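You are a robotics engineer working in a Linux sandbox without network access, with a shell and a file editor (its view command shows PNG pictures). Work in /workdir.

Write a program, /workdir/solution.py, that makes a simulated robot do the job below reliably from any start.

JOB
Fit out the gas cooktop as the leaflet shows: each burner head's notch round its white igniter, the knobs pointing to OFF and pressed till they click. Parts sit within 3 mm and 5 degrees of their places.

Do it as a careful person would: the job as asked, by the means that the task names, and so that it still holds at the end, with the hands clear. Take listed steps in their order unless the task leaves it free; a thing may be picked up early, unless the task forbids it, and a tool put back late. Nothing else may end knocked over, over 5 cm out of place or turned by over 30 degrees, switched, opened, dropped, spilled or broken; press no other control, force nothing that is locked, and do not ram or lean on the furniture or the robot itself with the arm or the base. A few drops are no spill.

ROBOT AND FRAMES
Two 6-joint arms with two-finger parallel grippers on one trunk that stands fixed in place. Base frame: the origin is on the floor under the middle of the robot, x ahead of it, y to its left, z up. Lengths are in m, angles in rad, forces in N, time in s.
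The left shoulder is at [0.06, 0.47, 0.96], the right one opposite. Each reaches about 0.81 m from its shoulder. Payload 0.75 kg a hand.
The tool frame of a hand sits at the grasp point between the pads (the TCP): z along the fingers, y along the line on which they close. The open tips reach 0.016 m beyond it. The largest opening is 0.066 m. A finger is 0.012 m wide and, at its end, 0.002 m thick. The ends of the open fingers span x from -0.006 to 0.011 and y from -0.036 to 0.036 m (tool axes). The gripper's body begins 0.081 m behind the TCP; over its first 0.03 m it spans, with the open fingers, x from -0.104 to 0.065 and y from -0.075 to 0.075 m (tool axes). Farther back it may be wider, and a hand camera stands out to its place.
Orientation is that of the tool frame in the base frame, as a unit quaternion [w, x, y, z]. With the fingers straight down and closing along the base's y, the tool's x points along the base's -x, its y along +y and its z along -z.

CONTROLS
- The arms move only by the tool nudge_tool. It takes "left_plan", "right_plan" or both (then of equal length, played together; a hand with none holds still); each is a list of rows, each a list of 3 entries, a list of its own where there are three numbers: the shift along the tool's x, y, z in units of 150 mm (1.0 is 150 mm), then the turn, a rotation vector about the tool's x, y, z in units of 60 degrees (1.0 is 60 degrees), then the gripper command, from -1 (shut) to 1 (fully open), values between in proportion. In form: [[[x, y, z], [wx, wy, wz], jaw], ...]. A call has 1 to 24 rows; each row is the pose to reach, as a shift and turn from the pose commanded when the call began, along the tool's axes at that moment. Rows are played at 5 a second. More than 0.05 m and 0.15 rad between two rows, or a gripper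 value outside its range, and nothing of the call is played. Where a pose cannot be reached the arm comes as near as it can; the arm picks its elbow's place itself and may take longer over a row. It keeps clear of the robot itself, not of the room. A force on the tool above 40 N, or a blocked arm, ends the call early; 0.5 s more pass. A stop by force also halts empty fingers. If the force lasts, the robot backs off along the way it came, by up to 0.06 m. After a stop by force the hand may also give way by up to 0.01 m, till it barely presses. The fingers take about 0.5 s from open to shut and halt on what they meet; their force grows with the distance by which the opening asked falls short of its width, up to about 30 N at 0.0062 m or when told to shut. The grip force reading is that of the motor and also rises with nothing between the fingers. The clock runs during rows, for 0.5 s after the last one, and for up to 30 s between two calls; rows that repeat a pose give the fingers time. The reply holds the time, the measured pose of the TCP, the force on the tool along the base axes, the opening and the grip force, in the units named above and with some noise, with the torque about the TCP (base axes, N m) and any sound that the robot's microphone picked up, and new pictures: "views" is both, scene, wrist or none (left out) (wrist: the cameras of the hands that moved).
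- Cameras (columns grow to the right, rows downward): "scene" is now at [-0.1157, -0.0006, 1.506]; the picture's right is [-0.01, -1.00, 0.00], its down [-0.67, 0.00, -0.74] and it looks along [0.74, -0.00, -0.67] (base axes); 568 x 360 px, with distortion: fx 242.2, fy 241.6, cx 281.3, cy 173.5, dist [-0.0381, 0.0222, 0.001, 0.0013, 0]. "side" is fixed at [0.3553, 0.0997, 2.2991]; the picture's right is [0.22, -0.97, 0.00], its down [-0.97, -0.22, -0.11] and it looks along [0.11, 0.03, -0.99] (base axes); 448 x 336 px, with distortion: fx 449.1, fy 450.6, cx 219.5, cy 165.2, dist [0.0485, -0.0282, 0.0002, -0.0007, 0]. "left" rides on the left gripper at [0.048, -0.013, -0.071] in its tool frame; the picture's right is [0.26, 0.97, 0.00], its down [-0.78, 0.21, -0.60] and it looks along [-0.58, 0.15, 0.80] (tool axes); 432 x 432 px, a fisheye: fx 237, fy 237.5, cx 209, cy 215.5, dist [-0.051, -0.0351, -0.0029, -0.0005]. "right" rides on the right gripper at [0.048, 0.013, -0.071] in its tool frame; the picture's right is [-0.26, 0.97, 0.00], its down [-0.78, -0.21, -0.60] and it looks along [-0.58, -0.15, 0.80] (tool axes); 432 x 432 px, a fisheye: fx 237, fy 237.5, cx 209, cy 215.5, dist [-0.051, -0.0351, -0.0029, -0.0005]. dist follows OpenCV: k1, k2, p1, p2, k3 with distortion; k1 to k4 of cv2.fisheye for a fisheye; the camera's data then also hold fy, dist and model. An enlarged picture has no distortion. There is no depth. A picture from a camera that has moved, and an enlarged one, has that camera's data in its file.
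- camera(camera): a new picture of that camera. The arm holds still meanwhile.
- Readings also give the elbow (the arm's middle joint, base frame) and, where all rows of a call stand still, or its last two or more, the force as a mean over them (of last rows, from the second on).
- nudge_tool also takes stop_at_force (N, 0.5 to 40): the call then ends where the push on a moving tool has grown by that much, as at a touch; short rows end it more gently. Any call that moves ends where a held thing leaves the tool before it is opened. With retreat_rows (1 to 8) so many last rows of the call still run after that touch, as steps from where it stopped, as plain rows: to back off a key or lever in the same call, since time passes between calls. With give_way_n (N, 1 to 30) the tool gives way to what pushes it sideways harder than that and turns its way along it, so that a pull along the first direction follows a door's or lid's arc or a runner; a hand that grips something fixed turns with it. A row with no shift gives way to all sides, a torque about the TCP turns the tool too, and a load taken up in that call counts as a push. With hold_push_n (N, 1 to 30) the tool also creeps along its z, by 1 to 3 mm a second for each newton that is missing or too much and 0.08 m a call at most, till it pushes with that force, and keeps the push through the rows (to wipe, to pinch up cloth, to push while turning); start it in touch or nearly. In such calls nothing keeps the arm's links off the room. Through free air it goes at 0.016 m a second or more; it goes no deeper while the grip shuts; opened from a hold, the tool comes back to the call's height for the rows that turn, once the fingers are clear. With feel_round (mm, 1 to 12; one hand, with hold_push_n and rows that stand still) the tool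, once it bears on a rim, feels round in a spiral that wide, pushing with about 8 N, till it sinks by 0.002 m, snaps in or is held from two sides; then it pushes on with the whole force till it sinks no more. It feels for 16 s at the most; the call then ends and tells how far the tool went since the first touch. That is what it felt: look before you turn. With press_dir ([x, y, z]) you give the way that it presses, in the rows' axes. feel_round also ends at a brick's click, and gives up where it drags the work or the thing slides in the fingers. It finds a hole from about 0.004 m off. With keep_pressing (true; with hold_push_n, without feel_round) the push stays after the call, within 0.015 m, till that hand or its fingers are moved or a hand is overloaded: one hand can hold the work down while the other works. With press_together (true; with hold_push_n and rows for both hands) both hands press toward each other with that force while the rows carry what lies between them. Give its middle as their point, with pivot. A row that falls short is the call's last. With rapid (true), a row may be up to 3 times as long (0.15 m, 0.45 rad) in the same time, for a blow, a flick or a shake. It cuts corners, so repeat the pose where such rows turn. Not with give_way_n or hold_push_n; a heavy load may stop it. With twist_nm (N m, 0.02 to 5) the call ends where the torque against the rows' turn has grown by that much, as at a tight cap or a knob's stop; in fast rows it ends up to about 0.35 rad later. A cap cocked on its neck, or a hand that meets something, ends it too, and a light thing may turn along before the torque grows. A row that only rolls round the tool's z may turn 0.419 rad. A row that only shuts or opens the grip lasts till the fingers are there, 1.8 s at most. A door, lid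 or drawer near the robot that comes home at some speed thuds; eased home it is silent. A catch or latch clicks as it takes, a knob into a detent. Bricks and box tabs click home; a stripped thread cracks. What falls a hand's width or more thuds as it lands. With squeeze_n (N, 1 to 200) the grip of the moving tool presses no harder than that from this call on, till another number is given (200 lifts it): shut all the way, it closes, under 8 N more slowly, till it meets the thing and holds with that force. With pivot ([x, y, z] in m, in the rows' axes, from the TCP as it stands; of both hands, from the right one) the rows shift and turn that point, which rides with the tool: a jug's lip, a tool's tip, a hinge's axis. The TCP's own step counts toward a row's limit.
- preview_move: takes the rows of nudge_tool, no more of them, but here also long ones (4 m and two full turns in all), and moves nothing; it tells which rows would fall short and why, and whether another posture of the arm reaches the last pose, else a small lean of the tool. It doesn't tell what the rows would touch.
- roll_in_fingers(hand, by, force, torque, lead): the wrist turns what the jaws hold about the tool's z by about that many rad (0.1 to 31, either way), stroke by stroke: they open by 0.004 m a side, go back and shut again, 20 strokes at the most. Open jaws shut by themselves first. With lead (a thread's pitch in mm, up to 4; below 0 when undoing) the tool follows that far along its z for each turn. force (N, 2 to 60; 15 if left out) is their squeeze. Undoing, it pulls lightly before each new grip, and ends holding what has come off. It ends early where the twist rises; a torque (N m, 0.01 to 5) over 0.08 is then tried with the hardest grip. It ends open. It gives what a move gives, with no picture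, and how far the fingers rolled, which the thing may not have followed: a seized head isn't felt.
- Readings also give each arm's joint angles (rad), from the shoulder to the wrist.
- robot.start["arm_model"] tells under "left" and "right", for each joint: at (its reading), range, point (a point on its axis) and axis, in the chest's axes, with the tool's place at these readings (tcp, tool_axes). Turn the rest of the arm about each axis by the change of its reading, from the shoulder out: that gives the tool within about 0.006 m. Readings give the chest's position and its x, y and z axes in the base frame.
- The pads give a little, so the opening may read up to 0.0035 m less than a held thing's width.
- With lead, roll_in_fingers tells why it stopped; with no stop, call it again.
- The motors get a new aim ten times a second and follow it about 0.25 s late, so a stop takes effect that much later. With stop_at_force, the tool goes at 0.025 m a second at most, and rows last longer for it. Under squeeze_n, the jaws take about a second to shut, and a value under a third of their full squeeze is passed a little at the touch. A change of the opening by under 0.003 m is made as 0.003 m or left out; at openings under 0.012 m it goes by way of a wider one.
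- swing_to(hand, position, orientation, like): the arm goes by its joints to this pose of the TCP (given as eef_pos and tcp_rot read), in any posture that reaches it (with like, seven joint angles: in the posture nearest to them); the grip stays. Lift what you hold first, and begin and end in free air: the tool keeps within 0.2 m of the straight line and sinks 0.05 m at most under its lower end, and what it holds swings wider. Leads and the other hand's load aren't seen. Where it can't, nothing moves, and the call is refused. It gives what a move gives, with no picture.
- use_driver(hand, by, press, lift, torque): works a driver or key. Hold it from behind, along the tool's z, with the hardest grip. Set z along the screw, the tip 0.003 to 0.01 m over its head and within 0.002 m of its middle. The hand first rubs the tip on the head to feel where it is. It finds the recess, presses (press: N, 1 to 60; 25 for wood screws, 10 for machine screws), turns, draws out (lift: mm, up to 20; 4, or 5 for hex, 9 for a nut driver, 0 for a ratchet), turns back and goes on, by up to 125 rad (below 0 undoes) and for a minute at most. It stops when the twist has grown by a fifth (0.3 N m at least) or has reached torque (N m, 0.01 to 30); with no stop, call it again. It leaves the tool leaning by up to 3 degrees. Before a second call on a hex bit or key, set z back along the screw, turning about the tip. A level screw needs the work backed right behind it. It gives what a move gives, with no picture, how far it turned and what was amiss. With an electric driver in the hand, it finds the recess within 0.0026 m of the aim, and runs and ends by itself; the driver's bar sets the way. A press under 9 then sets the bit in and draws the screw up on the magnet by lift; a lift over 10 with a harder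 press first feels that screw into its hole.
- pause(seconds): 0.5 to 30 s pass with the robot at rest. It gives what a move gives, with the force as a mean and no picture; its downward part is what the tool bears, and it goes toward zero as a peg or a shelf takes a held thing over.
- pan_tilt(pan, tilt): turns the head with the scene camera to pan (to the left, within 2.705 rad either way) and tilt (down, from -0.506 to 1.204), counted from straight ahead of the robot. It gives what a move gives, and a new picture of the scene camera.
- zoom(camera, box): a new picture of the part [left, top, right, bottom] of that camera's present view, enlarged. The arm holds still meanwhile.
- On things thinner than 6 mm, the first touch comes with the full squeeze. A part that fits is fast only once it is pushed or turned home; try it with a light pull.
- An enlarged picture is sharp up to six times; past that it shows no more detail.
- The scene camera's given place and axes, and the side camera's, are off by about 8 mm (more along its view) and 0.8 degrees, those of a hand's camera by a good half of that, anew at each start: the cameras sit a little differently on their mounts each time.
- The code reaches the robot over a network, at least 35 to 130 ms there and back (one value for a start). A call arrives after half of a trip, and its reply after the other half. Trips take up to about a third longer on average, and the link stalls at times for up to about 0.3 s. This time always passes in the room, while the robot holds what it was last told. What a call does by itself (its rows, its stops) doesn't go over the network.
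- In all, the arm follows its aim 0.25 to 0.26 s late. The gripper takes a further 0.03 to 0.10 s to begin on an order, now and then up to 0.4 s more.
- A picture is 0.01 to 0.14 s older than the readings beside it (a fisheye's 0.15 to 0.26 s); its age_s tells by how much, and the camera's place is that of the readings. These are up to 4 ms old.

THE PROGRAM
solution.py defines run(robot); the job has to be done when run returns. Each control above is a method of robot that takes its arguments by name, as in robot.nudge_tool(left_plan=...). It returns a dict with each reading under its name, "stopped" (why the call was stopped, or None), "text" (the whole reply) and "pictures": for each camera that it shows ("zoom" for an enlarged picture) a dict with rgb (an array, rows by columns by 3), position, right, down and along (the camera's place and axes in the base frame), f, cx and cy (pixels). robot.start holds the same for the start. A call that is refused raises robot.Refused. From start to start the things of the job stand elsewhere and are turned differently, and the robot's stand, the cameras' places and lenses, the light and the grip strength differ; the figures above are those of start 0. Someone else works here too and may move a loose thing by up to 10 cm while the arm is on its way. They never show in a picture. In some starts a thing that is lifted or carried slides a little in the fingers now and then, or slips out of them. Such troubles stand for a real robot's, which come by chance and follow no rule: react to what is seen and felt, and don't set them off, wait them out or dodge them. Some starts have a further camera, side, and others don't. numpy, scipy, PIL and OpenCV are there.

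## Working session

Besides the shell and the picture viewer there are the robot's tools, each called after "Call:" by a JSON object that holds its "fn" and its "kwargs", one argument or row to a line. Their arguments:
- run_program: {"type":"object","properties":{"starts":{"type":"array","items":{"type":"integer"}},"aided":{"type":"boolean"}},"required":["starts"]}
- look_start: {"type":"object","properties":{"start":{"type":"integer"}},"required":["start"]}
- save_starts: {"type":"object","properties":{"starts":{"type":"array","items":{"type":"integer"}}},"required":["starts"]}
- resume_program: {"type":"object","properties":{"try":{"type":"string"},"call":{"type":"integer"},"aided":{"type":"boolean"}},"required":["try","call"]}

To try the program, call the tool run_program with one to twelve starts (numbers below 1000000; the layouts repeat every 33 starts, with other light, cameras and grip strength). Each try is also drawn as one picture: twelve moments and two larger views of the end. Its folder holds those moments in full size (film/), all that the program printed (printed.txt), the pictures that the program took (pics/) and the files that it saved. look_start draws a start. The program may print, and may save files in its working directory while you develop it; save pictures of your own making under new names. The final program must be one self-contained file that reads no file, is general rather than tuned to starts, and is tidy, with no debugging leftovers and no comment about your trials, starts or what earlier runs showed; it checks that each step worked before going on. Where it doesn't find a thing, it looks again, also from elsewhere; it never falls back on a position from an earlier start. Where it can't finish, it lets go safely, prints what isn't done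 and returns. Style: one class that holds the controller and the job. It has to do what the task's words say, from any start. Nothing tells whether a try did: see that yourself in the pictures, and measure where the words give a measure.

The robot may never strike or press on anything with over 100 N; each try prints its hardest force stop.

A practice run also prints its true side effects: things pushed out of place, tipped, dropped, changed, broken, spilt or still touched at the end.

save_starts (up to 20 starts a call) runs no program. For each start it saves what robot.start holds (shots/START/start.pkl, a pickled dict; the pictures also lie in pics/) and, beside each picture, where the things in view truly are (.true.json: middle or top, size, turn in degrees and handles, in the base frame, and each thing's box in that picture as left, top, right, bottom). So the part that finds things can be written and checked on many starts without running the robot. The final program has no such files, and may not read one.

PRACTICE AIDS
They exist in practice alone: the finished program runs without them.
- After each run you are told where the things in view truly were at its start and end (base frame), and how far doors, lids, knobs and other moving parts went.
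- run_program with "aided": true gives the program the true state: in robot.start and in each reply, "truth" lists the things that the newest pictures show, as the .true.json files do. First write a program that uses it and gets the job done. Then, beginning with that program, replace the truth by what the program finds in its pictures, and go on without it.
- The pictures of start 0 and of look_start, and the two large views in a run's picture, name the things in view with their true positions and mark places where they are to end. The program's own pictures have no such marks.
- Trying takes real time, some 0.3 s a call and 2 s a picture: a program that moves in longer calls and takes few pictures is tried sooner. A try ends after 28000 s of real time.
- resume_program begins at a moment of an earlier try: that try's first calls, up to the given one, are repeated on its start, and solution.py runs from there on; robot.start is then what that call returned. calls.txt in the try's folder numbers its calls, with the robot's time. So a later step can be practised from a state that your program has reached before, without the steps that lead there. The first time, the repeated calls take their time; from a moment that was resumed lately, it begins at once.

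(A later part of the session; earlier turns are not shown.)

```bash
cd /workdir; cat src/e_see.py
```

```text
    # ------------------------------------------------------------ the model of the table

    def pose_of(self, part):
        return self.hob @ part.pose if part.fitted else part.pose

    def obstacles(self, without=None):
        return [(COOKTOP.solids, self.hob)] + [
            (part.shape.solids, self.pose_of(part)) for part in self.parts
            if part is not without and part.pose is not None and not (self.held and part is self.held.part)]

    def height_map(self, margin, without=None, leaflet=True, more=()):
        """Top of whatever stands within the margin of each 2 mm cell; x from 0 to 1.1 m, y from -0.7 to 1.1 m."""
        heights = np.full((900, 550), self.hob[2, 3] - PLATE * MM, np.float32)
        heights[:, :90] = 0.84
        outlines = []
        for solids, T in self.obstacles(without) + [(LEAFLET, self.leaflet)] * leaflet + list(more):
            for is_box, x, y, a, b, _, high in solids:
                outline = np.array([(a * i, b * j, 0) for i, j in CORNERS]) if is_box else circle(b / MM, 0)[:, :3]
                loops = [outline] + ([outline * a / b] if a and not is_box else [])
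                outlines.append((T[2, 3] + high, [apply(T, loop + [x, y, 0])[:, :2] for loop in loops]))
        for top, loops in sorted(outlines, key=lambda item: item[0]):
            cv2.fillPoly(heights, [((loop + [0, 0.7]) * 8000).astype(np.int32) for loop in loops], float(top), shift=4)
        size = 2 * int(margin / 0.002) + 1
        return cv2.dilate(heights, cv2.getStructuringElement(cv2.MORPH_ELLIPSE, (size, size)))

    @staticmethod
    def clearance(heights, poses, points):
        """Least height of the points over the map, for each pose."""
        P = apply(poses, points)
        return (P[..., 2] - sample(heights, (P[..., :2] + [0, 0.7]) * 500)).min(-1)

    def resting_poses(self, part, around):
        """The poses in which a part would come to rest within 0.1 m of a pose, on whatever lies there."""
        shape, heights, poses = part.shape, self.height_map(0, part, False), []
        near = grid(span(0.102, 0.003), span(0.102, 0.003), span(12, 4) * DEG if shape is GRATE else [0.0])
        for x, y, yaw in (chunk.T for chunk in np.array_split(near, len(near) // 60 + 1)):
            T = shift(around[0, 3] + x, around[1, 3] + y)[:, None] @ TILTS @ turn('z', yaw_of(around) + yaw)[:, None]
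            T[..., 2, 3] = -self.clearance(heights, T, shape.bottom[::len(shape.bottom) // 120 + 1])
            poses.append(T[np.arange(len(T)), np.argmin(T[..., 2, 3] + 0.004 * (1 - T[..., 2, 2]), axis=1)])
        return np.vstack(poses)

    # ------------------------------------------------------------ the head camera

    def scene_view(self):
        """The whole table as one sharp picture, put together from four enlarged ones."""
        if self.scene is None:
            self.scene = self.call('pan_tilt', pan=0.23, tilt=0.8)['pictures']['scene']
        whole = make_view(self.scene, camera_pose(self.scene))
        corners = project(whole, grid([0.2, 0.92], [-0.52, 0.9], [TABLE]))
        low, high = np.maximum(corners.min(0), 0), np.minimum(corners.max(0), np.array(whole.valid.shape[::-1]) - 1)
        scale = 700 / self.scene['f']
        centre, size = (whole.centre - low) * scale, ((high - low) * scale).astype(int)
        mosaic = np.zeros((size[1], size[0], 3), np.uint8)
        for corner in grid([0, 0.48], [0, 0.48]):
            box_pixels = np.r_[low + corner * (high - low), low + (corner + 0.52) * (high - low)]
            tile = self.call('zoom', camera='scene', box=box_pixels.round().astype(int).tolist())['pictures']['zoom']
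            ratio = 700 / tile['f']
            warp = np.c_[np.eye(2) * ratio, centre - ratio * np.array([tile['cx'], tile['cy']])]
            cv2.warpAffine(np.asarray(tile['rgb'], np.uint8), warp, tuple(size.tolist()), mosaic, cv2.INTER_LINEAR,
                           cv2.BORDER_TRANSPARENT)
        view = make_view(dict(rgb=mosaic, f=700, cx=centre[0], cy=centre[1]), camera_pose(tile))
        table = project(view, grid(np.linspace(0.36, 0.8, 40), np.linspace(-0.35, 0.7, 80), [TABLE]))
        light = view.log.mean(2)
        view.blue -= np.percentile(sample(view.blue, table), 35)
        view.brass, view.grey = view.blue < -0.12, (view.blue > 0.14) | (light < np.median(sample(light, table)) - 0.5)
        return view

    def hob_edges(self, view, T):
        """What shows of the cooktop at pose T, with the parts on it and in the hand in the way.
        A fitted bezel stands in for the boss that it surrounds."""
        others = [(solids, T @ inv(self.hob) @ pose) for solids, pose in self.obstacles()[1:]
                  if pose[2, 3] > self.hob[2, 3] - 0.01] + getattr(view, 'in_hand', [])
        edges = visible_edges(view, COOKTOP, T, others)
        for part in self.parts:
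            if part.fitted and part.shape is BEZEL:
                place = shift(*part.place[:3, 3])
                rims = visible_edges(view, BEZEL, T @ place, [other for other in others if other[0] is not BEZEL.solids])
                rims[:, :3] += place[:3, 3]
                edges = np.vstack([edges[norm(edges[:, :2] - place[:2, 3], axis=1) > 0.012], rims])
        return edges

    def hob_guesses(self, view):
        """Poses in which to look for the cooktop: where it was, then wherever a plate of its size shows."""
        if self.hob is not None:
            yield [inv(self.scene_fix) @ self.hob]
        level = TABLE + PLATE * MM
        places = grid(np.arange(0.38, 0.8, 0.008), np.arange(-0.15, 0.45, 0.008), np.arange(0, 180, 3) * DEG)
        rim = np.array([(x * a, y * b, 0) for x, y in ((120, 215), (120, 100), (120, 0), (0, 215)) for a, b in CORNERS])
        inner, outer = rim * MM, (rim + 45 * np.sign(rim) * (np.abs(rim) > 110)) * MM
        steel = np.clip(view.blue / 0.25, 0, 1)
        scores = np.concatenate([
            sample(steel, project(view, apply(T, inner))).mean(1) - sample(steel, project(view, apply(T, outer))).mean(1)
            for T in (flat(c[:, 0], c[:, 1], level, c[:, 2]) for c in np.array_split(places, 40))])
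        near = grid(span(0.036, 0.003), span(0.027, 0.003), span(6, 1) * DEG)
        for _ in range(8):
            x, y, yaw = place = places[np.argmax(scores)]
            scores[(np.abs(places - place) < [0.035, 0.028, 7 * DEG]).all(1)] = -1
            sides = [flat(x + near[:, 0], y + near[:, 1], level, yaw + side + near[:, 2]) for side in (0, np.pi)]
            yield [poses[i] for poses in sides for i in
                   np.argsort(-sweep(view, self.hob_edges(view, poses[len(poses) // 2]), poses, 0.002))[:2]]

    def find_hob(self, view):
        """The cooktop's pose in the head camera's view."""
        fits = []
        for guesses in self.hob_guesses(view):
            fits += [track(view, lambda T: self.hob_edges(view, T), T, T, [0.02] * 3 + [0.03] * 3, (4, 4, 3, 2, 2, 2))
                     for T in guesses]
            best = max(fits, key=lambda fit: fit.count)
            if best.support > 0.8:
                break
        if best.support < 0.5:
            raise RuntimeError('the cooktop is not to be seen')
        return best.pose

    @staticmethod
    def peaks(view, shape, poses, count):
        """The few poses, well apart, in which the shape's colour and edges suit the view best; each with its score."""
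        poses = poses[sample(view.valid, project(view, poses[:, :3, 3])) > 0]
        poses = poses[colour_share(view, shape, poses) > 0.65]
        if not len(poses):
            return []
        edges = visible_edges(view, shape, flat(*poses[:, :3, 3].mean(0), yaw_of(poses[0])), edges=shape.plain)
        scores, found = sweep(view, edges, poses, 0.002), []
        for _ in range(count):
            found.append((scores.max(), poses[np.argmax(scores)]))
            scores[norm(poses[:, :2, 3] - found[-1][1][:2, 3], axis=1) < 0.015] = -1
        return found

    def table_peaks(self, view, shape, tiles):
        """Peaks for a shape that stands upright on the table, in square tiles round the given points."""
        level, found = self.hob[2, 3] - PLATE * MM, []
        heights = cv2.erode(self.height_map(0), np.ones((7, 7), np.uint8))
        step, yaws = (0.003, np.arange(0, 90, 3) * DEG) if shape is GRATE else (0.002, [0.0])
        for x, y in tiles:
            places = grid(x + span(0.06, step), y + span(0.06, step), yaws)
            places = places[sample(heights, (places[:, :2] + [0, 0.7]) * 500) < level + 0.03]
            found += self.peaks(view, shape, flat(places[:, 0], places[:, 1], level, places[:, 2]), 3)
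        return found

    @staticmethod
    def fit_at(view, shape, T, others):
        """Fit of a shape that rests at about T, with a score; None if it would be mostly hidden there."""
        if len(visible_edges(view, shape, T, others)) <= 0.5 * len(visible_edges(view, shape, T)):
            return None
        spread = [0.005, 0.005, 0.002, 0.05, 0.05, 0.1] if tilt_of(T) > DEG else [0.005, 0.005, 0.0005, 0.002, 0.002, 0.1]
        for reaches in ((6, 4, 3) if view.fisheye else (3, 2), (2, 2)):
            T = best_turn(view, shape, T)
            fit = track(view, lambda T: visible_edges(view, shape, T, others), T, T, spread, reaches)
            T = fit.pose
        fit.shape = shape
        fit.score = fit.support + 0.5 * sweep(view, visible_edges(view, shape, T, others), T[None], 0.002)[0]
        return fit

    def candidates(self, view, shape, peaks):
        """Fits at the best of the peaks. Those count less where a hand's camera has looked in vain."""
        fits, others = [], self.obstacles()
        for score, T in sorted(peaks, key=lambda peak: -peak[0]):
            if score < 0.15 or len(fits) == 7:
                break
            if all(norm(T[:2, 3] - fit.pose[:2, 3]) > 0.012 for fit in fits):
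                fits += filter(None, [self.fit_at(view, shape, T, others)])
        for fit in fits:
            fit.score -= 0.2 * sum(name == shape.name and norm(fit.pose[:2, 3] - spot) < 0.012 for name, spot in self.decoys)
        return fits

    def assign(self, fits, parts):
        """Shares out the free spots that the fits lie on among the parts, so that they score best in all;
        a spot counts more for a part that was last near it."""
        spots = [part.pose[:2, 3] for part in self.parts if part.pose is not None and not part.fitted]
        taken, scores, best = len(spots), np.zeros((len(parts), len(self.parts) + len(fits))), {}
        for fit in sorted((fit for fit in fits if fit.score > 0.8), key=lambda fit: -fit.score):
            spots.append(fit.pose[:2, 3])
            spot = np.argmax(norm(np.array(spots) - spots[-1], axis=1) < 0.03)
            for index, part in enumerate(parts):
                score = fit.score - (0 if part.last is None else min(norm(fit.pose[:2, 3] - part.last[:2, 3]), 0.3))
                if part.shape is fit.shape and spot >= taken and score > scores[index, spot]:
                    scores[index, spot], best[index, spot] = score, fit.pose
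        for index, spot in zip(*linear_sum_assignment(-scores)):
            parts[index].pose = best.get((index, spot))

    def survey(self):
        """Finds the cooktop and all loose parts with the head camera, the arms out of the way."""
        view = self.scene_view()
        seen = self.find_hob(view)
        level = TABLE + PLATE * MM if self.hob is None else self.hob[2, 3]
        upright = seen if self.hob is None else self.scene_fix @ seen
        self.hob = flat(*upright[:2, 3], level, yaw_of(upright))
        self.scene_fix = self.hob @ inv(seen)
        view.pose = self.scene_fix @ view.pose
        if self.leaflet is None:
            self.leaflet = flat(*self.hob[:3, 3], 0)
        for part in self.parts:
            if part.pose is not None and not part.fitted and part.pose[2, 3] < level - (PLATE - 3) * MM:
                fit = self.fit_at(view, part.shape, part.pose, self.obstacles(part))
                if fit and fit.score < 0.7:
                    part.pose, part.last = None, part.pose
        missing, fits = [part for part in self.parts if part.pose is None], []
        tiles = grid(np.arange(0.26, 0.9, 0.12), np.arange(-0.44, 0.9, 0.12))
        for shape in {part.shape.name: part.shape for part in missing}.values():
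            fits += self.candidates(view, shape, self.table_peaks(view, shape, tiles))
        self.assign(fits, missing)
        self.pair_up()

    def pair_up(self):
        """Of two like parts, the one farther left is for the place farther left."""
        for a, b in zip(self.parts[::2], self.parts[1::2]):
            if a.shape is b.shape and not (a.fitted or b.fitted or a.pose is None or b.pose is None):
                if (a.pose[1, 3] > b.pose[1, 3]) != (self.hob[0, 0] > 0):
                    a.pose, b.pose = b.pose, a.pose

    # ------------------------------------------------------------ the hand cameras

    def hand_view(self, hand, picture=None, reading=None):
        """The hand camera's view, with the fingers blanked out."""
        picture = picture or self.call('camera', camera=hand)['pictures'][hand]
        tool = self.rejoint(hand, self.read_pose(hand) if reading is None else reading, self.offsets[hand])
        view = make_view(picture, tool @ self.mount[hand])
        view.tool, view.in_hand = tool, []
        fingers = np.zeros_like(view.valid)
        for points in finger_points(self.opening(hand)):
            cv2.fillConvexPoly(fingers, cv2.convexHull(project(view, apply(tool, points)).astype(np.int32)), 1)
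        view.valid &= 1 - cv2.dilate(fingers, np.ones((7, 7), np.uint8))
        return view

    def find_mount(self, hand, shots):
        """Place of the camera on the gripper, from the outline of the open fingers."""
        picture, reading = shots[0]
        view = make_view(dict(picture, rgb=np.mean([shot[0]['rgb'] for shot in shots], 0)),
                         inv(reading) @ camera_pose(picture))
        edges, poses = finger_edges(self.opening(hand)), shift(*grid(*[span(0.0165, 0.0015)] * 3).T)
        normals = image_normals(view, edges[:, :3], edges[:, 3:6])[1] * 3 * edges[:, 6:]
        pixels, grey = project(view, apply(poses, edges[:, :3])), view.log.mean(2)
        contrast = np.clip(sample(grey, pixels + normals) - sample(grey, pixels - normals), -0.7, 0.7).mean(1)
        fit = track(view, lambda T: edges, poses[np.argmax(contrast)], np.eye(4), [0.01] * 6)
        self.mount[hand] = inv(fit.pose) @ view.pose if fit.support > 0.6 else view.pose

    def spot_hob(self, view):
        """The cooktop in the view of a hand camera whose direction is not yet known well."""
        angles = grid(span(8.4, 0.6), span(8.4, 0.6), span(9, 1.5)) * DEG
        turns = np.tile(np.eye(4), (len(angles), 1, 1))
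        turns[:, :3, :3] = Rotation.from_rotvec(angles).as_matrix()
        poses = view.pose @ turns @ inv(view.pose) @ self.hob
        scores = sweep(view, self.hob_edges(view, self.hob), poses, 0.002)
        return max((track(view, lambda T: self.hob_edges(view, T), poses[i], poses[i], [0.02] * 3 + [0.1] * 3,
                          (8, 6, 6, 4, 3, 2, 2)) for i in np.argsort(-scores)[:3]), key=lambda fit: fit.count)

    def calibrate(self):
        """The joint readings are off by fixed angles. Finds them from views of the cooktop in several postures.
        The table is then known to reach as far as the things on it."""
        sightings = []
        for hand in HANDS:
            azimuth, distance = azimuth_of(hand, self.hob[:3, 3]), distance_of(hand, self.hob[:3, 3])
            shots = []
            for aside, back, z, lean, yaw, roll in ((-0.1, 0.0, 0.93, -0.1, 0, -1.1), (-0.2, 0.08, 0.91, 0.25, 0.45, 0),
                                                    (0, 0.2, 0.89, 0.5, 0, 0.2), (0.2, 0.1, 0.91, 0.25, -0.45, 0),
                                                    (0.08, 0.02, 0.93, 0, 0, 1.1)):
                backs, leans = grid(np.arange(-0.1, 0.45, 0.01), np.arange(-0.2, 0.7, 0.05)).T
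                poses = flat(*SHOULDER[hand][:2], z, azimuth + aside) @ shift(distance - backs) @ aim(yaw, leans, roll)
                cost = np.abs(backs - back) + 0.3 * np.abs(leans - lean) + (joint_room(inverse(hand, poses)) < 0.1)
                self.travel(hand, poses[np.argmin(cost)])
                shots.append((self.call('camera', camera=hand)['pictures'][hand], self.read_pose(hand)))
            self.park(hand)
            self.find_mount(hand, shots)
            for picture, reading in shots:
                view = self.hand_view(hand, picture, reading)
                fit = self.spot_hob(view)
                if fit.support > 0.7 and fit.count > 50:
                    spread = inv(fit.weight) + np.diag(np.square([0.0007] * 3 + [0.002] * 3))
                    sightings.append((HANDS.index(hand), reading, inv(reading) @ fit.pose, np.linalg.cholesky(spread)))

        def residuals(x):
            hob, offsets = self.hob @ flat(*x[:4]), x[4:].reshape(2, 6)
            misses = [np.linalg.solve(spread, untwist(inv(self.rejoint(HANDS[i], reading, offsets[i]) @ seen) @ hob))
                      for i, reading, seen, spread in sightings]
            return np.r_[np.ravel(misses), x / ([0.02, 0.02, 0.01, 0.05] + [0.02, 0.01, 0.01, 0.08, 0.02, 0.08] * 2)]

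        if min(sum(s[0] == i for s in sightings) for i in (0, 1)) < 2:
            raise RuntimeError('a hand camera does not show the cooktop')
        x = least_squares(residuals, np.zeros(16), loss='soft_l1', x_scale=0.01).x
        self.offsets = dict(zip(HANDS, x[4:].reshape(2, 6)))
        change = self.hob @ flat(*x[:4]) @ inv(self.hob)
        self.hob, self.scene_fix, self.leaflet = change @ self.hob, change @ self.scene_fix, change @ self.leaflet
        self.hob_home = self.hob
        for part in self.parts:
            if part.pose is not None:
                part.pose = change @ part.pose
        standing = [apply(part.pose, part.shape.sole) for part in self.parts if part.pose is not None]
        self.table = Delaunay(np.vstack(standing + [apply(self.hob, COOKTOP.edges[:, :3])])[:, :2])

    def locate_hob(self, view):
        """The cooktop's pose as this view shows it; if too little of it is in sight, the pose known so far."""
        if len(self.hob_edges(view, self.hob)) < 30:
            return self.hob
        spread = [0.004, 0.004, 0.002, 0.004, 0.004, 0.015]
        fit = track(view, lambda T: self.hob_edges(view, T), self.hob, self.hob, spread)
        if fit.support < 0.75:
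            near = grid(span(0.021, 0.0015), span(0.021, 0.0015), span(4.5, 0.75) * DEG)
            poses = self.hob @ flat(near[:, 0], near[:, 1], 0, near[:, 2])
            T = poses[np.argmax(sweep(view, self.hob_edges(view, self.hob), poses, 0.0015))]
            fit = max(fit, track(view, lambda T: self.hob_edges(view, T), T, T, spread), key=lambda f: f.support)
        if fit.support < 0.5:
            raise RuntimeError('the cooktop is not where it was')
        self.hob = flat(*fit.pose[:2, 3], self.hob[2, 3], yaw_of(fit.pose))
        return fit.pose

    def locate_part(self, view, part, expected, wide, askew=False):
        """Fit of a part that rests within so far of the expected pose; askew, it may also be propped up there."""
        shape = part.shape
        others = [(solids, T) for solids, T in self.obstacles(part) if norm(T[:2, 3] - expected[:2, 3]) < 0.3]
        level, free = [0.01, 0.01, 0.001, 0.004, 0.004, 0.1], [0.01, 0.01, 0.003, 0.1, 0.1, 0.1]

        def fit_from(start, spread):
            T = start
            if shape.mark is not None:
                T = track(view, lambda T: visible_edges(view, shape, T, others, shape.plain), T, T, spread, (5, 3)).pose
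                T = best_turn(view, shape, T)
            fit = track(view, lambda T: visible_edges(view, shape, T, others), T,
                        start @ turn('z', yaw_of(inv(start) @ T)), spread, (5, 4, 3, 2, 2, 2), blur=shape.blur)
            fit.support *= colour_share(view, shape, fit.pose) > 0.5
            return fit

        def lowest(T):
            return T[2, 3] - shape.radius * np.sin(tilt_of(T))

        near = grid(span(wide, 0.0015), span(wide, 0.0015), span(6, 1.5) * DEG if shape is GRATE else [0.0])
        poses = expected @ flat(near[:, 0], near[:, 1], 0, near[:, 2])
        best = poses[np.argmax(sweep(view, visible_edges(view, shape, expected, others, shape.plain), poses, 0.002))]
        fits = [fit_from(expected, level), fit_from(best, level)]
        enough = max(fit.support for fit in fits) + 0.03 + 3 * shape.blur
        if askew:
            around = turn('z', np.arange(6) * np.pi / 3)
            propped = around @ shift(-0.002, 0, 0.003) @ turn('y', -0.003 / shape.radius) @ inv(around)
            for start in (expected, best, best @ shift(z=shape.depth), *expected @ propped):
                fit = fit_from(start, free)
                if fit.support > enough and (self.held or lowest(fit.pose) > lowest(expected) - 0.004):
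                    fits.append(fit)
        return max(fits, key=lambda fit: fit.support)

    def look_down(self, point, distance):
        """Points the nearer hand at a point, from at least so far; tells which hand that is."""
        hand = min(HANDS, key=lambda hand: distance_of(hand, point))
        leans, backs = grid(np.arange(0, 55, 5) * DEG, distance + np.arange(0, 0.1, 0.02)).T
        poses = within_reach(hand, shift(*point) @ aim(azimuth_of(hand, point), leans) @ shift(z=-backs))
        close = self.clearance(self.height_map(0.012), poses, np.vstack(hand_points(MAX_OPENING))) < 0.02
        costs = close + backs + 0.01 * leans - np.minimum(joint_room(inverse(hand, poses)), 0.1)
        self.park(HANDS[hand == 'left'])
        self.travel(hand, poses[np.argmin(costs)], MAX_OPENING)
        return hand

    def look_for(self, part):
        """Looks for a part with a hand's camera: where it was last, then on the cooktop and round it."""
        stations = np.array([(0, 120), (0, -120), (90, 320), (90, -320), (-170, 270), (-170, 90), (-170, -90), (-170, -270)])
        for around in [part.last] * (part.last is not None) + list(self.leaflet @ shift(*stations.T * MM)):
            view = self.hand_view(self.look_down(np.r_[around[:2, 3], self.hob[2, 3]], 0.13))
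            peaks = self.table_peaks(view, part.shape, around[:2, 3] + 0.06 * np.array(CORNERS))
            peaks += self.peaks(view, part.shape, self.resting_poses(part, around), 7)
            peaks += [(1.0, T) for _, T in self.peaks(view, part.shape, self.goal_poses(part), 1)]
            self.assign(self.candidates(view, part.shape, peaks), [part])
            if part.pose is not None:
                return
        raise RuntimeError(f'the {part.shape.name} is not to be seen')

    def doubt(self, part):
        """Gives up the pose that a part was thought to have."""
        self.decoys.append((part.shape.name, part.pose[:2, 3]))
        part.pose, part.last = None, part.pose

    def locate_held(self, view):
        """Fit of the part in the fingers; it may have slid on the pads or swung about the line on which they close."""
        shape, grip = self.held.part.shape, self.held.grip
        expected = view.tool @ grip
        others = [(solids, T) for solids, T in self.obstacles() if norm(T[:2, 3] - expected[:2, 3]) < 0.2]

        def fit_from(T, reaches):
            return track(view, lambda T: visible_edges(view, shape, T, others), T, T,
                         [0.0015, 0.0007, 0.001, 0.01, 0.02, 0.02], reaches, grip[:3, :3], shape.blur)

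        slides = grid(span(24, 3) * DEG, span(0.008, 0.002), span(0.008, 0.002))
        pad = view.tool @ shift(0.003, 0, 0.011)
        poses = pad @ shift(slides[:, 1], 0, slides[:, 2]) @ turn('y', slides[:, 0]) @ inv(pad) @ expected
        scores = sweep(view, visible_edges(view, shape, expected), poses, 0.0015) - 0.1 * np.abs(slides[:, 0])
        fit, moved = fit_from(expected, (4, 3, 3, 2, 2)), [fit_from(expected, (8, 6, 4, 3, 2, 2))]
        for _ in range(6 if fit.support < 0.6 else 1):
            best = np.argmax(scores)
            scores[(np.abs(slides - slides[best]) < [7 * DEG, 0.003, 0.003]).all(1)] = -1
            moved.append(fit_from(poses[best], (6, 4, 3, 2, 2)))
        fit = max([fit] + moved, key=lambda other: other.support + 0.08 * (other is fit))
        if fit.support >= SEEN:
            self.held.grip = inv(view.tool) @ fit.pose
        view.in_hand = [(shape.solids, view.tool @ self.held.grip)]
        return fit
```

```bash
cd /workdir; cat src/d_move.py; cat dev/build.py dev/t_harness.py dev/t_b.py
```

```text
class CooktopFitter:
    """Drives both arms by what the cameras show, and works through the leaflet's steps. A step that goes otherwise
    than planned raises RuntimeError; the job then looks at everything again and plans anew."""

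    def __init__(self, robot):
        self.robot = robot
        self.troubles = (RuntimeError, ValueError, robot.Refused)
        self.reading = robot.start
        self.command = {hand: self.read_pose(hand) for hand in HANDS}
        self.target = dict(self.command)
        self.heading = {hand: np.zeros(6) for hand in HANDS}
        self.jaw = dict.fromkeys(HANDS, MAX_OPENING)
        self.parked = dict.fromkeys(HANDS, False)
        self.offsets = {hand: np.zeros(6) for hand in HANDS}
        self.mount = {}
        self.scene = self.scene_fix = None
        self.hob = self.hob_home = None
        self.table = self.leaflet = None
        self.parts = [Record(shape=shape, place=flat(x * MM, y * MM, z * MM, yaw * DEG), pose=None, last=None, fitted=False)
                      for shape, (x, y, z, yaw) in STEPS]
        self.decoys, self.pushes, self.reviewed = [], 0, True
        self.held = None

    # ------------------------------------------------------------ readings and motion

    def call(self, control, **arguments):
        reply = getattr(self.robot, control)(**arguments)
        if 'left_eef_pos' in reply:
            self.reading = reply
        return reply

    def read_pose(self, hand):
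        T = shift(*self.reading[hand + '_eef_pos'])
        T[:3, :3] = Rotation.from_quat(np.roll(self.reading[hand + '_tcp_rot'], -1)).as_matrix()
        return T

    def opening(self, hand):
        return self.reading[hand + '_opening']

    @staticmethod
    def rejoint(hand, T, offsets):
        """The pose that the tool takes when these angles are added to its joints."""
        q = inverse(hand, T)
        return forward(hand, q + offsets) @ inv(forward(hand, q)) @ T

    def tool(self, hand):
        """Where the tool truly is."""
        return self.rejoint(hand, self.read_pose(hand), self.offsets[hand])

    def load_of(self, hand):
        return self.held.part.shape.weight if self.held and self.held.hand == hand else 0.0

    def order_for(self, hand, before, T):
        """The pose to command so that the tool goes on from one true pose to the next, against sag and friction."""
        start, q = inverse(hand, np.array([before, T]))
        self.heading[hand] = np.clip(self.heading[hand] + (q - start) / (0.06 * DEG), -1, 1)
        sag, friction = joint_lag(q, self.load_of(hand))
        return forward(hand, np.clip(q + self.heading[hand] * friction - sag - self.offsets[hand], *JOINT_STOPS))

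    def play(self, hand, poses, opening=None, **options):
        """Takes the tool through the poses, with rows between them where they lie far apart."""
        if opening is not None:
            self.jaw[hand] = opening
        self.parked[hand] = False
        rows = []
        for pose in poses:
            before, step = self.target[hand], gap(pose, self.target[hand])
            lifting = -np.diff(inverse(hand, np.array([before, pose]))[:, 1])[0] if self.load_of(hand) else 0.0
            count = int(max(norm(step[:3]) / 0.04, norm(step[3:]) / 0.12, lifting / (1.2 * DEG))) + 1
            for share in np.arange(1, count + 1) / count:
                T = nudged(before, step * share)
                rows += self.bridge(rows[-1] if rows else self.command[hand], self.order_for(hand, self.target[hand], T))
                self.target[hand] = T
        jaw = float(np.clip(2 * self.jaw[hand] / MAX_OPENING - 1, -1, 1))
        for first in range(0, len(rows), 24):
            steps = [untwist(inv(self.command[hand]) @ row) for row in rows[first:first + 24]]
            plan = [[(s[:3] / 0.15).tolist(), (s[3:] / (60 * DEG)).tolist(), jaw] for s in steps]
            reply = self.call('nudge_tool', **{hand + '_plan': plan}, **options)
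            self.command[hand] = rows[first + len(steps) - 1]
            if reply['stopped'] or 'reach' in reply['text'] or 'commanded pose is now' in reply['text']:
                self.command[hand], self.target[hand] = self.read_pose(hand), self.tool(hand)
                raise RuntimeError(reply['stopped'] or 'a pose was out of reach')
        return reply

    @staticmethod
    def bridge(before, pose):
        """Rows from one commanded pose to the next, none of them too long."""
        step = gap(pose, before)
        count = int(max(norm(step[:3]) / 0.049, norm(step[3:]) / 0.147)) + 1
        return [nudged(before, step * (i + 1) / count) for i in range(count)]

    def set_jaw(self, hand, opening, **options):
        self.play(hand, [self.target[hand]] * 2, opening, **options)

    def relax(self, hand):
        """Takes back whatever the tool presses with, and leaves it where it is."""
        self.target[hand], self.heading[hand] = self.tool(hand), np.zeros(6)
        self.play(hand, [self.target[hand]] * 2)

    def glide(self, hand, way, step=0.005, **options):
        """Moves the tool by a shift in the base axes, in short rows."""
        shares = np.linspace(0, 1, int(norm(way) / step) + 2)[1:]
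        return self.play(hand, list(shift(*np.outer(way, shares)) @ self.target[hand]), **options)

    def rise(self, hand, height):
        """Straight up by so much, and back toward the shoulder as far as the reach demands."""
        self.glide(hand, gap(within_reach(hand, shift(z=height) @ self.target[hand]), self.target[hand])[:3], 0.012)

    def travel(self, hand, T, opening=None):
        """Takes the empty hand to T by its joints, high enough to pass over everything."""
        ends = inverse(hand, np.array([self.target[hand], T]))
        heights, points = self.height_map(margin=0.012), np.vstack(hand_points(MAX_OPENING))
        count = int(np.abs(ends[1] - ends[0]).max() / 0.12) + 2
        line_of = np.linspace(0, 1, count + 1)[:, None]
        for lift in np.arange(0, 0.4, 0.025):
            raised = ends - [0, lift, 0, 0, 0, 0]
            path = forward(hand, raised[0] + (raised[1] - raised[0]) * line_of)
            if self.clearance(heights, path, points).min() > 0.025:
                break
        self.play(hand, ([path[0]] if lift else []) + list(path) + [T] * 3, opening)

    def park(self, hand):
        if not self.parked[hand]:
            self.travel(hand, self.parking_pose(hand))
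            self.parked[hand] = True

    @staticmethod
    def parking_pose(hand):
        return shift(*SHOULDER[hand]) @ turn('z', 0.5 if hand == 'left' else 0.08) @ shift(0.27, 0, 0.09) @ DOWN

    def swing_home(self, hand):
        """Parks the arm from free air by an absolute move, after which its commanded pose is known for certain."""
        T, mirror = self.parking_pose(hand), -1 if hand == 'left' else 1
        q = inverse(hand, T)
        reply = self.call('swing_to', hand=hand, position=T[:3, 3].tolist(),
                          orientation=np.roll(Rotation.from_matrix(T[:3, :3]).as_quat(), 1).tolist(),
                          like=[mirror * q[0], q[1], 0.0, q[2], mirror * q[3], q[4], mirror * q[5]])
        self.command[hand] = self.read_pose(hand) if reply['stopped'] else T
        self.target[hand] = self.tool(hand)
        self.parked[hand] = not reply['stopped']

    def miss(self, hand, T, points):
        """How far these points of the tool frame are from where they would be at pose T."""
        return apply(self.tool(hand), points) - apply(T, points)

    def settle(self, hand, T, points, tolerance, headroom=0.01, tries=10):
        """Comes down onto T from so far above. The joints stick, so each gets a run-up from the same side
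        every time, which makes the error repeat; it is taken off the next approach."""
        goal = T
        for attempt in range(tries):
            way = shift(z=np.linspace(headroom, 0, int(headroom / 0.005) + 2)) @ goal
            above, q = inverse(hand, way[[0, -1]])
            side = np.where(np.abs(above - q) > 0.2 * DEG, np.sign(above - q), [1, -1, -1, 1, 1, 1])
            self.play(hand, [way[0], self.rejoint(hand, way[0], side * 0.5 * DEG), *way])
            error = self.miss(hand, T, points)
            sideways = norm(error[:, :2], axis=1).max()
            if sideways < tolerance * (1 + 0.12 * attempt) and np.abs(error[:, 2]).max() < 0.0025 + tolerance:
                return True
            change = gap(T, self.tool(hand)) * (0.8 if sideways > 0.003 else 1 / (2 + attempt / 2))
            change[2] = np.clip(change[2], -0.003, 0.008)
            goal = nudged(goal, change)
        return False
import glob,sys
src=''.join(open(f).read() for f in sorted(glob.glob('/workdir/src/*.py')))
if len(sys.argv)>1:
    src+='\nWATCH=%s\n'%(sys.argv[2] if len(sys.argv)>2 else 900)+open('/workdir/dev/guard.py').read()+open('/workdir/dev/t_harness.py').read()+open(f'/workdir/dev/t_{sys.argv[1]}.py').read()
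compile(src,'s','exec'); open('/workdir/solution.py','w').write(src); print(src.count('\n'),'lines')


import pickle, time, os, sys, traceback
np.set_printoptions(precision=1, suppress=True, linewidth=200)
LOG=open('log.txt','w',buffering=1)
def log(*a): print(*a,file=LOG)
SHAPES={s.name:s for s,_ in STEPS}
def fmt(v): return '[%s | %s]'%(' '.join('%.1f'%x for x in v[:3]*1e3),' '.join('%.1f'%x for x in v[3:]/DEG))
class Dev(CooktopFitter):
    n=0; npic=0; truth=None
    def call(s,control,**kw):
        r=CooktopFitter.call(s,control,**kw); s.n+=1
        if r.get('truth'):
            s.truth=r['truth']
            for t in s.truth:
                if t['name']=='gas cooktop': s.known={'hob':t}
        if r.get('stopped'): log(s.n,'STOP',r['stopped'])
        extra=[l for l in r.get('text','').split('\n') if l and 'joints allow' not in l and not l.startswith(('left_','right_','clock','chest','head pan','truth'))]
        if extra and control not in('camera','zoom','pan_tilt'): log(s.n,'TEXT',' / '.join(extra)[:300])
        return r
    def state(s):
        d=dict(vars(s)); d.pop('robot'); d.pop('troubles'); d['reading']={k:v for k,v in s.reading.items() if k!='pictures'}
        d['parts']=[dict(vars(p),shape=p.shape.name) for p in s.parts]; d['held']=s.held and dict(vars(s.held),part=[i for i,p in enumerate(s.parts) if p is s.held.part][0])
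        return d
    def restore(s,d):
        vars(s).update(d); s.leaflet=d['leaflet'] if 'leaflet' in d else flat(*s.hob[:3,3],0); s.parts=[Record(**dict(p,shape=SHAPES[p['shape']])) for p in d['parts']]
        for p in s.parts: vars(p).setdefault('last',None)
        if not isinstance(s.table,Delaunay) and s.table is not None: s.table=Delaunay(grid(*s.table.T))
        s.held=d['held'] and Record(**dict(d['held'],part=s.parts[d['held']['part']]))
    def mark(s,name=''):
        pickle.dump(s.state(),open(f'state_{s.n}.pkl','wb')); log('=== MARK',s.n,name,'t',s.reading['clock'],'cpu',round(time.process_time()))
    def resume(s):
        if s.robot.start['clock']<1: return False
        import glob
        st=s.robot.start; key=lambda r: np.r_[r['left_eef_pos'],r['right_eef_pos'],r['left_joint angles'],r['right_joint angles'],r['clock']*1e-3]
        fs=sorted(glob.glob('/workdir/runs/*/state_*.pkl'),reverse=True); log('start',st['clock'],st['left_eef_pos'],len(fs),os.getcwd())
        ds=[pickle.load(open(f,'rb')) for f in fs]; e=[norm(key(d['reading'])-key(st)) for d in ds]; i=int(np.argmin(e))
        s.restore(ds[i]); s.target=ds[i].get('target',{h:s.tool(h) for h in HANDS}); s.n=int(fs[i].split('_')[-1][:-4]); log('resumed',fs[i],e[i]); return True
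    def hand_view(s,hand,picture=None,reading=None):
        if picture is None:
            picture=s.call('camera',camera=hand)['pictures'][hand]
            pickle.dump((hand,picture,s.state()),open(f'view_{s.n}.pkl','wb'))
        v=CooktopFitter.hand_view(s,hand,picture,reading); v.rgb=picture['rgb']; v.n=s.n; v.im=np.array(v.rgb,np.uint8).copy(); return v
    def draw(s,v,shape,T,col,E=None):
        E=visible_edges(v,shape,T) if E is None else E
        for u in project(v,apply(T,E[:,:3])): cv2.circle(v.im,(int(u[0]*16),int(u[1]*16)),9,col,-1,cv2.LINE_AA,4)
        cv2.imwrite(f'fit_{v.n:04d}.png',v.im[...,::-1])
    def locate_hob(s,v):
        H=s.hob; T=CooktopFitter.locate_hob(s,v); f=track(v,lambda T:s.hob_edges(v,T),T,T,[1e-4]*6,(2,)); log(s.n,' hob',fmt(untwist(inv(H)@T)),'sup %.2f %d'%(f.support,f.count)); s.draw(v,COOKTOP,T,(0,255,0),s.hob_edges(v,T)); return T
    def locate_part(s,v,part,expected,*a,**k):
        f=CooktopFitter.locate_part(s,v,part,expected,*a,**k); s.error=untwist(inv(expected)@f.pose); log(s.n,' part',part.shape.name,fmt(gap(f.pose,expected)),'sup %.2f %d'%(f.support,f.count)); s.draw(v,part.shape,f.pose,(255,0,255)); return f
    def locate_held(s,v):
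        g=s.held.grip; f=CooktopFitter.locate_held(s,v); log(s.n,' held',fmt(gap(inv(v.tool)@f.pose,g)),'sup %.2f %d'%(f.support,f.count),'tilt %.1f'%(tilt_of(f.pose)/DEG),'op',s.opening(s.held.hand)); s.draw(v,s.held.part.shape,f.pose,(255,0,255)); return f
    def miss(s,hand,T,points):
        e=CooktopFitter.miss(s,hand,T,points); log(s.n,'   miss',e[np.argmax(norm(e,axis=1))]*1e3,'F',s.reading[hand+'_wrist_force']); return e
    def scene_view(s):
        v=CooktopFitter.scene_view(s); pickle.dump((v,s.state()),open(f'scene_{s.n}.pkl','wb')); return v

    def rel(s,goal,tag=''):
        f=s.look_at_load(True); hand=s.held.hand
        log(s.n,'  >>',tag,'part vs goal',fmt(gap(s.tool(hand)@s.held.grip,s.hob@goal)),'cmd-read',fmt(gap(s.command[hand],s.read_pose(hand))),'F',s.reading[hand+'_wrist_force'])
    def zoomat(s,h,point,half,name):
        v=CooktopFitter.hand_view(s,h); u=project(v,point); box=[int(u[0]-half),int(u[1]-half),int(u[0]+half),int(u[1]+half)]
        r=s.call('zoom',camera=h,box=box); p=r['pictures']['zoom']; cv2.imwrite(name+'.png',np.array(p['rgb'])[...,::-1])
        base=camera_pose(s.call('camera',camera=h)['pictures'][h]); pose=v.pose@inv(base)@camera_pose(p)
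        pickle.dump((p,pose,s.state()),open(name+'.pkl','wb'))

    known={}
    def true_error(s,part):
        """Truth: the part against its place, in the cooktop's axes."""
        if not s.truth: return None
        hob=s.known.get('hob'); name=part.shape.name
        ts=[t for t in s.truth if name in t['name'] and not (name=='knob' and 'bezel' in t['name'])]
        if not ts or not hob: return None
        H=flat(*hob['centre'][:2],0.786,(hob['yaw']+90)*DEG); G=H@part.place
        t=min(ts,key=lambda t:norm(np.array(t['centre'])-G[:3,3])); e=(np.array(t['centre'])-G[:3,3]-[0,0,t['size'][2]/2])@H[:3,:3]
        dy=wrap((t['yaw']-hob['yaw'])*DEG,part.shape.period)/DEG if part.shape.period else 0
        return '(%.1f %.1f %.1f tilt %s yaw %.0f)'%(*(e*1e3),t['tilt'],dy)
    def carry_out(s,b):
        log('PLAN',[i for i,p in enumerate(s.parts) if p is b.part][0],b.part.shape.name,b.hand,'lean %.0f cost %.1f'%(np.arccos(-b.hold[2,2])/DEG,b.cost),b.action.__name__,b.part.pose[:3,3]*1e3,b.target[:3,3]*1e3); CooktopFitter.carry_out(s,b)
    def plan_tow(s,p):
        r=CooktopFitter.plan_tow(s,p); log('PLAN tow',r[0]*1e3,r[1]*1e3); return r
    def survey(s):
        H=s.hob; CooktopFitter.survey(s); log(s.n,'SURVEY',H is not None and fmt(gap(s.hob,H)),'missing',[p.shape.name for p in s.parts if p.pose is None])
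    def lift(s,m):
        CooktopFitter.lift(s,m); log(s.n,'LIFTED grip vs plan',fmt(gap(s.held.grip,inv(m.hold))))
    def inspect(s,hand,part,goal):
        e=CooktopFitter.inspect(s,hand,part,goal); log(s.n,'INSPECT',part.shape.name,'ok' if e else 'BAD',fmt(s.error),'TRUE',s.true_error(part)); return e
    def insert(s,goal,aside):
        e=CooktopFitter.insert(s,goal,aside); log(s.n,'INSERT',s.held.part.shape.name,e,fmt(untwist(inv(s.hob@goal)@s.load_pose())),'TRUE',s.true_error(s.held.part)); return e
    def lower(s,target,beyond):
        h=s.held.hand; a=gap(s.tool(h)@s.held.grip,target); r=CooktopFitter.lower(s,target,beyond)
        log(s.n,' lower',fmt(a),'->',fmt(gap(s.tool(h)@s.held.grip,target)),'F',r[h+'_wrist_force']); return r
    def relax(s,h):
        a=s.tool(h); F=s.reading[h+'_wrist_force']; CooktopFitter.relax(s,h); log(s.n,' relax',F,'->',s.reading[h+'_wrist_force'],fmt(gap(s.tool(h),a)))

    def advance(s):
        r=CooktopFitter.advance(s); s.mark(); return r
    skip=False
    def start_over(s):
        if s.skip: s.skip=False; return
        CooktopFitter.start_over(s); s.mark('over')
    def assign(s,fits,parts):
        CooktopFitter.assign(s,fits,parts)
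        if s.hob_home is not None:
            for p in parts: log(s.n,'FOUND',p.shape.name,p.pose is not None and (p.pose[:3,3]*1e3,round(tilt_of(p.pose)/DEG)),[(round(f.score,2),*(f.pose[:3,3]*1e3).round().astype(int).tolist()) for f in sorted(fits,key=lambda f:-f.score) if f.shape is p.shape][:4],'TRUE',[(t['centre'],t['tilt']) for t in s.truth or [] if p.shape.name in t['name']])
NOTES=[]; _print=print
def print(*a,**k):
    if k: return _print(*a,**k)
    log('PRINT',*a); NOTES.append(' '.join(map(str,a)).replace('Setback: ','')[:60])
    if sys.exc_info()[0] is ValueError: traceback.print_exc(file=LOG)
def run(robot):
    s=Dev(robot)
    try:
        s.skip=s.resume() and not s.held; s.reviewed=not s.held; s.work()
        s.scene_view(); log('END',[s.true_error(p) for p in s.parts])
    except Exception as e: traceback.print_exc(file=LOG); NOTES.append('EXC '+repr(e)[:80])
    _print(NOTES)
```

```bash
cd /workdir; cp -r src dev/src_ctx10; cat dev/ed.py; cat dev/plan2.py; cat src/a_geom.py
```

```text
def sub(p,old,new,count=1):
    s=open(p).read(); assert s.count(old)>=1,(p,old[:60]); open(p,'w').write(s.replace(old,new) if count==0 else s.replace(old,new,count))
def between(p,a,b,new):
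    s=open(p).read(); i=s.index(a); j=s.index(b,i) if b else len(s); open(p,'w').write(s[:i]+new+s[j:])
A,B,C,D,E,F,G,H=['/workdir/src/'+n+'.py' for n in 'a_geom b_vision c_parts d_move e_see f_plan g_handle h_job'.split()]
exec(open('/workdir/dev/plan1.py').read().split("if __name__")[0])
class Sim(CooktopFitter):
    def carry_out(c,b):
        p=b.part; name=b.action.__name__
        if np.isinf(b.cost): c.txt+=' X'; b.target=c.goal_poses(p)[0]; name='seat'
        else: c.txt+=' %s%s%.0f/%.0f'%(p.shape.name.split()[-1][0] if name!='seat' or 1 else '',b.hand[0].upper(),lean(b.hold),b.cost%30)+dict(seat='',put_down='^>' if b.target[2,3]>0.76 else '>',pass_over='P',slide='D')[name]
        c.held=None; p.pose=b.target
        if name=='pass_over': c.txt+='(%.0f %.0f)'%tuple(b.target[:2,3]*1e3); c.held=Record(part=p,hand='right',grip=inv(b.hold)); c.T=b.target@b.hold
        if name=='seat': p.fitted=True; p.pose=inv(c.hob)@b.target
    def tool(c,h): return c.T
    def park(c,h): pass
    def travel(c,h,T,o=None): c.T=T
    def hand_view(c,h): pass
    def locate_hob(c,v): pass
    def settle(c,h,T,*a): c.T=T
    def shut_on(c,*a): pass
    def relax(c,*a): pass
    def start_over(c): pass
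    def review(c): pass
    def glide(c,h,way,step=0):
        if step==0.003 and c.next_part():
            way=way*(1-0.005/norm(way)); c.hob=c.slid(apply(c.T,np.array([[0.003,0,0.011]]))[0],way); c.txt+=' TOW%.0f(L%.0f)'%(norm(way)*1e3,lean(c.T))
        elif step==0.003:
            d=way/norm(way); way=way-0.027*d; p=apply(c.T,np.array([[0,0,0.016]]))[0]+0.025*d; c.hob=c.slid(p,way); c.txt+=' PUSH%.0f room %.2f -> %s'%(norm(way)*1e3,joint_room(inverse(h,shift(z=-0.08)@c.T)),(gap(c.hob,c.hob_home)[[0,1,5]]*[1e3,1e3,57]).round())
for s in map(int,sys.argv[1:]):
    c=world(s); c.__class__=Sim; c.hob_home=c.hob; c.txt=''; t0=time.time()
    try:
        for k in range(40):
            if not c.advance(): break
    except RuntimeError as e: c.txt+=' SETBACK '+str(e)
    print(s,c.txt,'%.0fs'%(time.time()-t0),flush=True)
"""Fits out a two-burner gas cooktop: drip rings, heads, caps, grates, bezels, knobs."""
from types import SimpleNamespace as Record

import cv2
import numpy as np
from scipy.optimize import least_squares, linear_sum_assignment
from scipy.spatial import Delaunay
from scipy.spatial.transform import Rotation

MM = 1e-3
DEG = np.pi / 180
HANDS = ('left', 'right')
MAX_MOVES, MAX_SETBACKS = 80, 14


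# ---------------------------------------------------------------- poses (4 x 4, also in stacks)

def shift(x=0.0, y=0.0, z=0.0):
    x, y, z = np.broadcast_arrays(x, y, z)
    T = np.tile(np.eye(4), x.shape + (1, 1))
    T[..., 0, 3], T[..., 1, 3], T[..., 2, 3] = x, y, z
    return T


def turn(axis, angle):
    i, j = {'x': (1, 2), 'y': (2, 0), 'z': (0, 1)}[axis]
    T = np.tile(np.eye(4), np.shape(angle) + (1, 1))
    T[..., i, i] = T[..., j, j] = np.cos(angle)
    T[..., j, i] = np.sin(angle)
    T[..., i, j] = -np.sin(angle)
    return T


def flat(x, y, z, yaw):
    return shift(x, y, z) @ turn('z', yaw)


def twist(v):
    """Pose from a shift and a rotation vector."""
    T = shift(*v[:3])
    T[:3, :3] = Rotation.from_rotvec(v[3:]).as_matrix()
    return T


def untwist(T):
    return np.r_[T[:3, 3], Rotation.from_matrix(T[:3, :3]).as_rotvec()]


def gap(A, B):
    """Shift and rotation vector, in the base axes, that lead from pose B to pose A."""
    return np.r_[A[:3, 3] - B[:3, 3], Rotation.from_matrix(A[:3, :3] @ B[:3, :3].T).as_rotvec()]


def nudged(T, v):
    """T moved by a shift and turned in place by a rotation vector, both in the base axes."""
    out = twist(np.r_[0, 0, 0, v[3:]]) @ T
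    out[:3, 3] = T[:3, 3] + v[:3]
    return out


def apply(T, points):
    return points @ np.swapaxes(T[..., :3, :3], -1, -2) + T[..., None, :3, 3]


def yaw_of(T):
    return np.arctan2(T[..., 1, 0] - T[..., 0, 1], T[..., 0, 0] + T[..., 1, 1])


def tilt_of(T):
    return np.arccos(np.clip(T[2, 2], -1, 1))


def wrap(angle, period=2 * np.pi):
    return (angle + period / 2) % period - period / 2


def grid(*axes):
    return np.stack(np.meshgrid(*axes, indexing='ij'), -1).reshape(-1, len(axes))


def span(half, step):
    return np.arange(-half, half + step / 2, step)


inv = np.linalg.inv
norm = np.linalg.norm
DOWN = np.diag([-1.0, 1.0, -1.0, 1.0])
TILTS = np.array([np.eye(4)] + [turn('z', azimuth) @ turn('y', angle) @ turn('z', -azimuth) for angle, azimuth
                                in grid([4, 9, 15, 22, 30], np.arange(0, 360, 30)) * DEG])


def aim(azimuth, lean, roll=0.0):
    """Tool orientation: fingers down, their tips swung by lean toward the azimuth."""
    return turn('z', azimuth) @ turn('y', -np.asarray(lean)) @ DOWN @ turn('z', roll)


# ---------------------------------------------------------------- the arm

SHOULDER = {'left': np.array([0.06, 0.47, 0.96]), 'right': np.array([0.06, -0.47, 0.96])}
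UPPER_ARM, FOREARM, HAND, CRANK = 0.3058, 0.3000, 0.1997, 0.1961
FLANGE = turn('y', -np.pi / 2) @ DOWN
JOINT_LOW = np.array([-1.7, -1.5, 0.42, -2.2, 0.28, -2.95])
JOINT_HIGH = np.array([1.7, 1.18, 2.85, 2.2, 2.1, 2.95])
JOINT_STOPS = np.array([-3.0, -1.8, 0.25, -3.0, 0.0, -3.04]), np.array([3.0, 1.215, 3.09, 3.0, 2.19, 3.04])
MAX_OPENING = 0.066
MAX_STRAIN = 0.97


def forward(hand, q):
    q = np.moveaxis(q, -1, 0)
    elbow = shift(*SHOULDER[hand]) @ turn('z', q[0]) @ turn('y', q[1] + CRANK - np.pi / 2) @ shift(UPPER_ARM)
    wrist = elbow @ turn('y', q[2] - CRANK) @ shift(FOREARM)
    return wrist @ turn('x', q[3]) @ turn('y', q[4]) @ turn('x', q[5]) @ FLANGE @ shift(z=HAND)


def inverse(hand, T):
    """Joint angles, elbow up; out of reach, the elbow's angle comes out below its limit."""
    w = T[..., :3, 3] - HAND * T[..., :3, 2] - SHOULDER[hand]
    azimuth, out = np.arctan2(w[..., 1], w[..., 0]), np.hypot(w[..., 0], w[..., 1])
    cos = (out ** 2 + w[..., 2] ** 2 - UPPER_ARM ** 2 - FOREARM ** 2) / (2 * UPPER_ARM * FOREARM)
    bend = np.arccos(np.clip(cos, -1, 1))
    rise = np.arctan2(w[..., 2], out) + np.arctan2(FOREARM * np.sin(bend), UPPER_ARM + FOREARM * np.cos(bend))
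    M = turn('y', rise - bend) @ turn('z', -azimuth) @ T @ FLANGE.T
    return np.stack([azimuth, np.pi / 2 - CRANK - rise, bend + CRANK, np.arctan2(M[..., 1, 0], -M[..., 2, 0]),
                     np.arccos(np.clip(M[..., 0, 0], -1, 1)), np.arctan2(M[..., 0, 1], M[..., 0, 2])], -1)


def joint_room(q):
    """Angle by which the tightest joint stays inside its limits."""
    return np.minimum(q - JOINT_LOW, JOINT_HIGH - q).min(-1)


def within_reach(hand, T):
    """The poses, drawn toward the shoulder as far as needed to leave the elbow a little bent."""
    w = T[..., :3, 3] - HAND * T[..., :3, 2] - SHOULDER[hand]
    out = np.hypot(w[..., 0], w[..., 1])
    share = np.minimum(np.sqrt(0.603 ** 2 - w[..., 2] ** 2) / out - 1, 0)
    return shift(w[..., 0] * share, w[..., 1] * share) @ T


def joint_lag(q, load):
    """Angles by which the joints sag under the arm's weight and a load (kg), and by which friction makes them trail."""
    upper, fore = UPPER_ARM * np.sin(q[1] + CRANK), FOREARM * np.sin(q[1] + q[2])
    wrist = turn('y', q[1] + q[2] - np.pi / 2) @ turn('x', q[3])
    fingers = (wrist @ turn('y', q[4]))[:3, 0]
    out, weight = HAND * fingers[0], np.cross(fingers, [0, 0, -1])
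    sag = np.array([0, 0.42 + 3.44 * upper + 0.28 * fore + 0.17 * out, -0.26 + 3.04 * fore + 0.51 * out,
                    0.33 * weight @ wrist[:3, 0], 0.44 * weight @ wrist[:3, 1] - 0.04, 0])
    reach = upper + fore + out
    sag += load * np.array([0, 2.9 * reach, 1.6 * (fore + out), 1.6 * weight @ wrist[:3, 0], 1.6 * weight @ wrist[:3, 1], 0])
    friction = [max(0.48 - 0.47 * reach, 0.2), 1.55 * reach - 0.04, 0.25 + 0.55 * (fore + out), 0.19, 0.16, 0.25]
    return sag * DEG, np.array(friction) * DEG


def azimuth_of(hand, point):
    return np.arctan2(point[..., 1] - SHOULDER[hand][1], point[..., 0] - SHOULDER[hand][0])


def distance_of(hand, point):
    return norm(point[..., :2] - SHOULDER[hand][:2], axis=-1)


def toward_shoulder(hand, point):
    return np.r_[SHOULDER[hand][:2] - point[:2], 0] / distance_of(hand, point)


def shoulder_strain(hand, tools, loads, weight):
    """Share of its strength that the shoulder needs to lift the tool and a weight (kg) at these poses."""
    q = inverse(hand, tools)
    return (1.34 * UPPER_ARM * np.sin(q[..., 1] + CRANK) + 0.725 * FOREARM * np.sin(q[..., 1] + q[..., 2])
            + 0.259 * distance_of(hand, tools[..., :3, 3]) + 0.72 * weight * distance_of(hand, loads[..., :3, 3]))
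```

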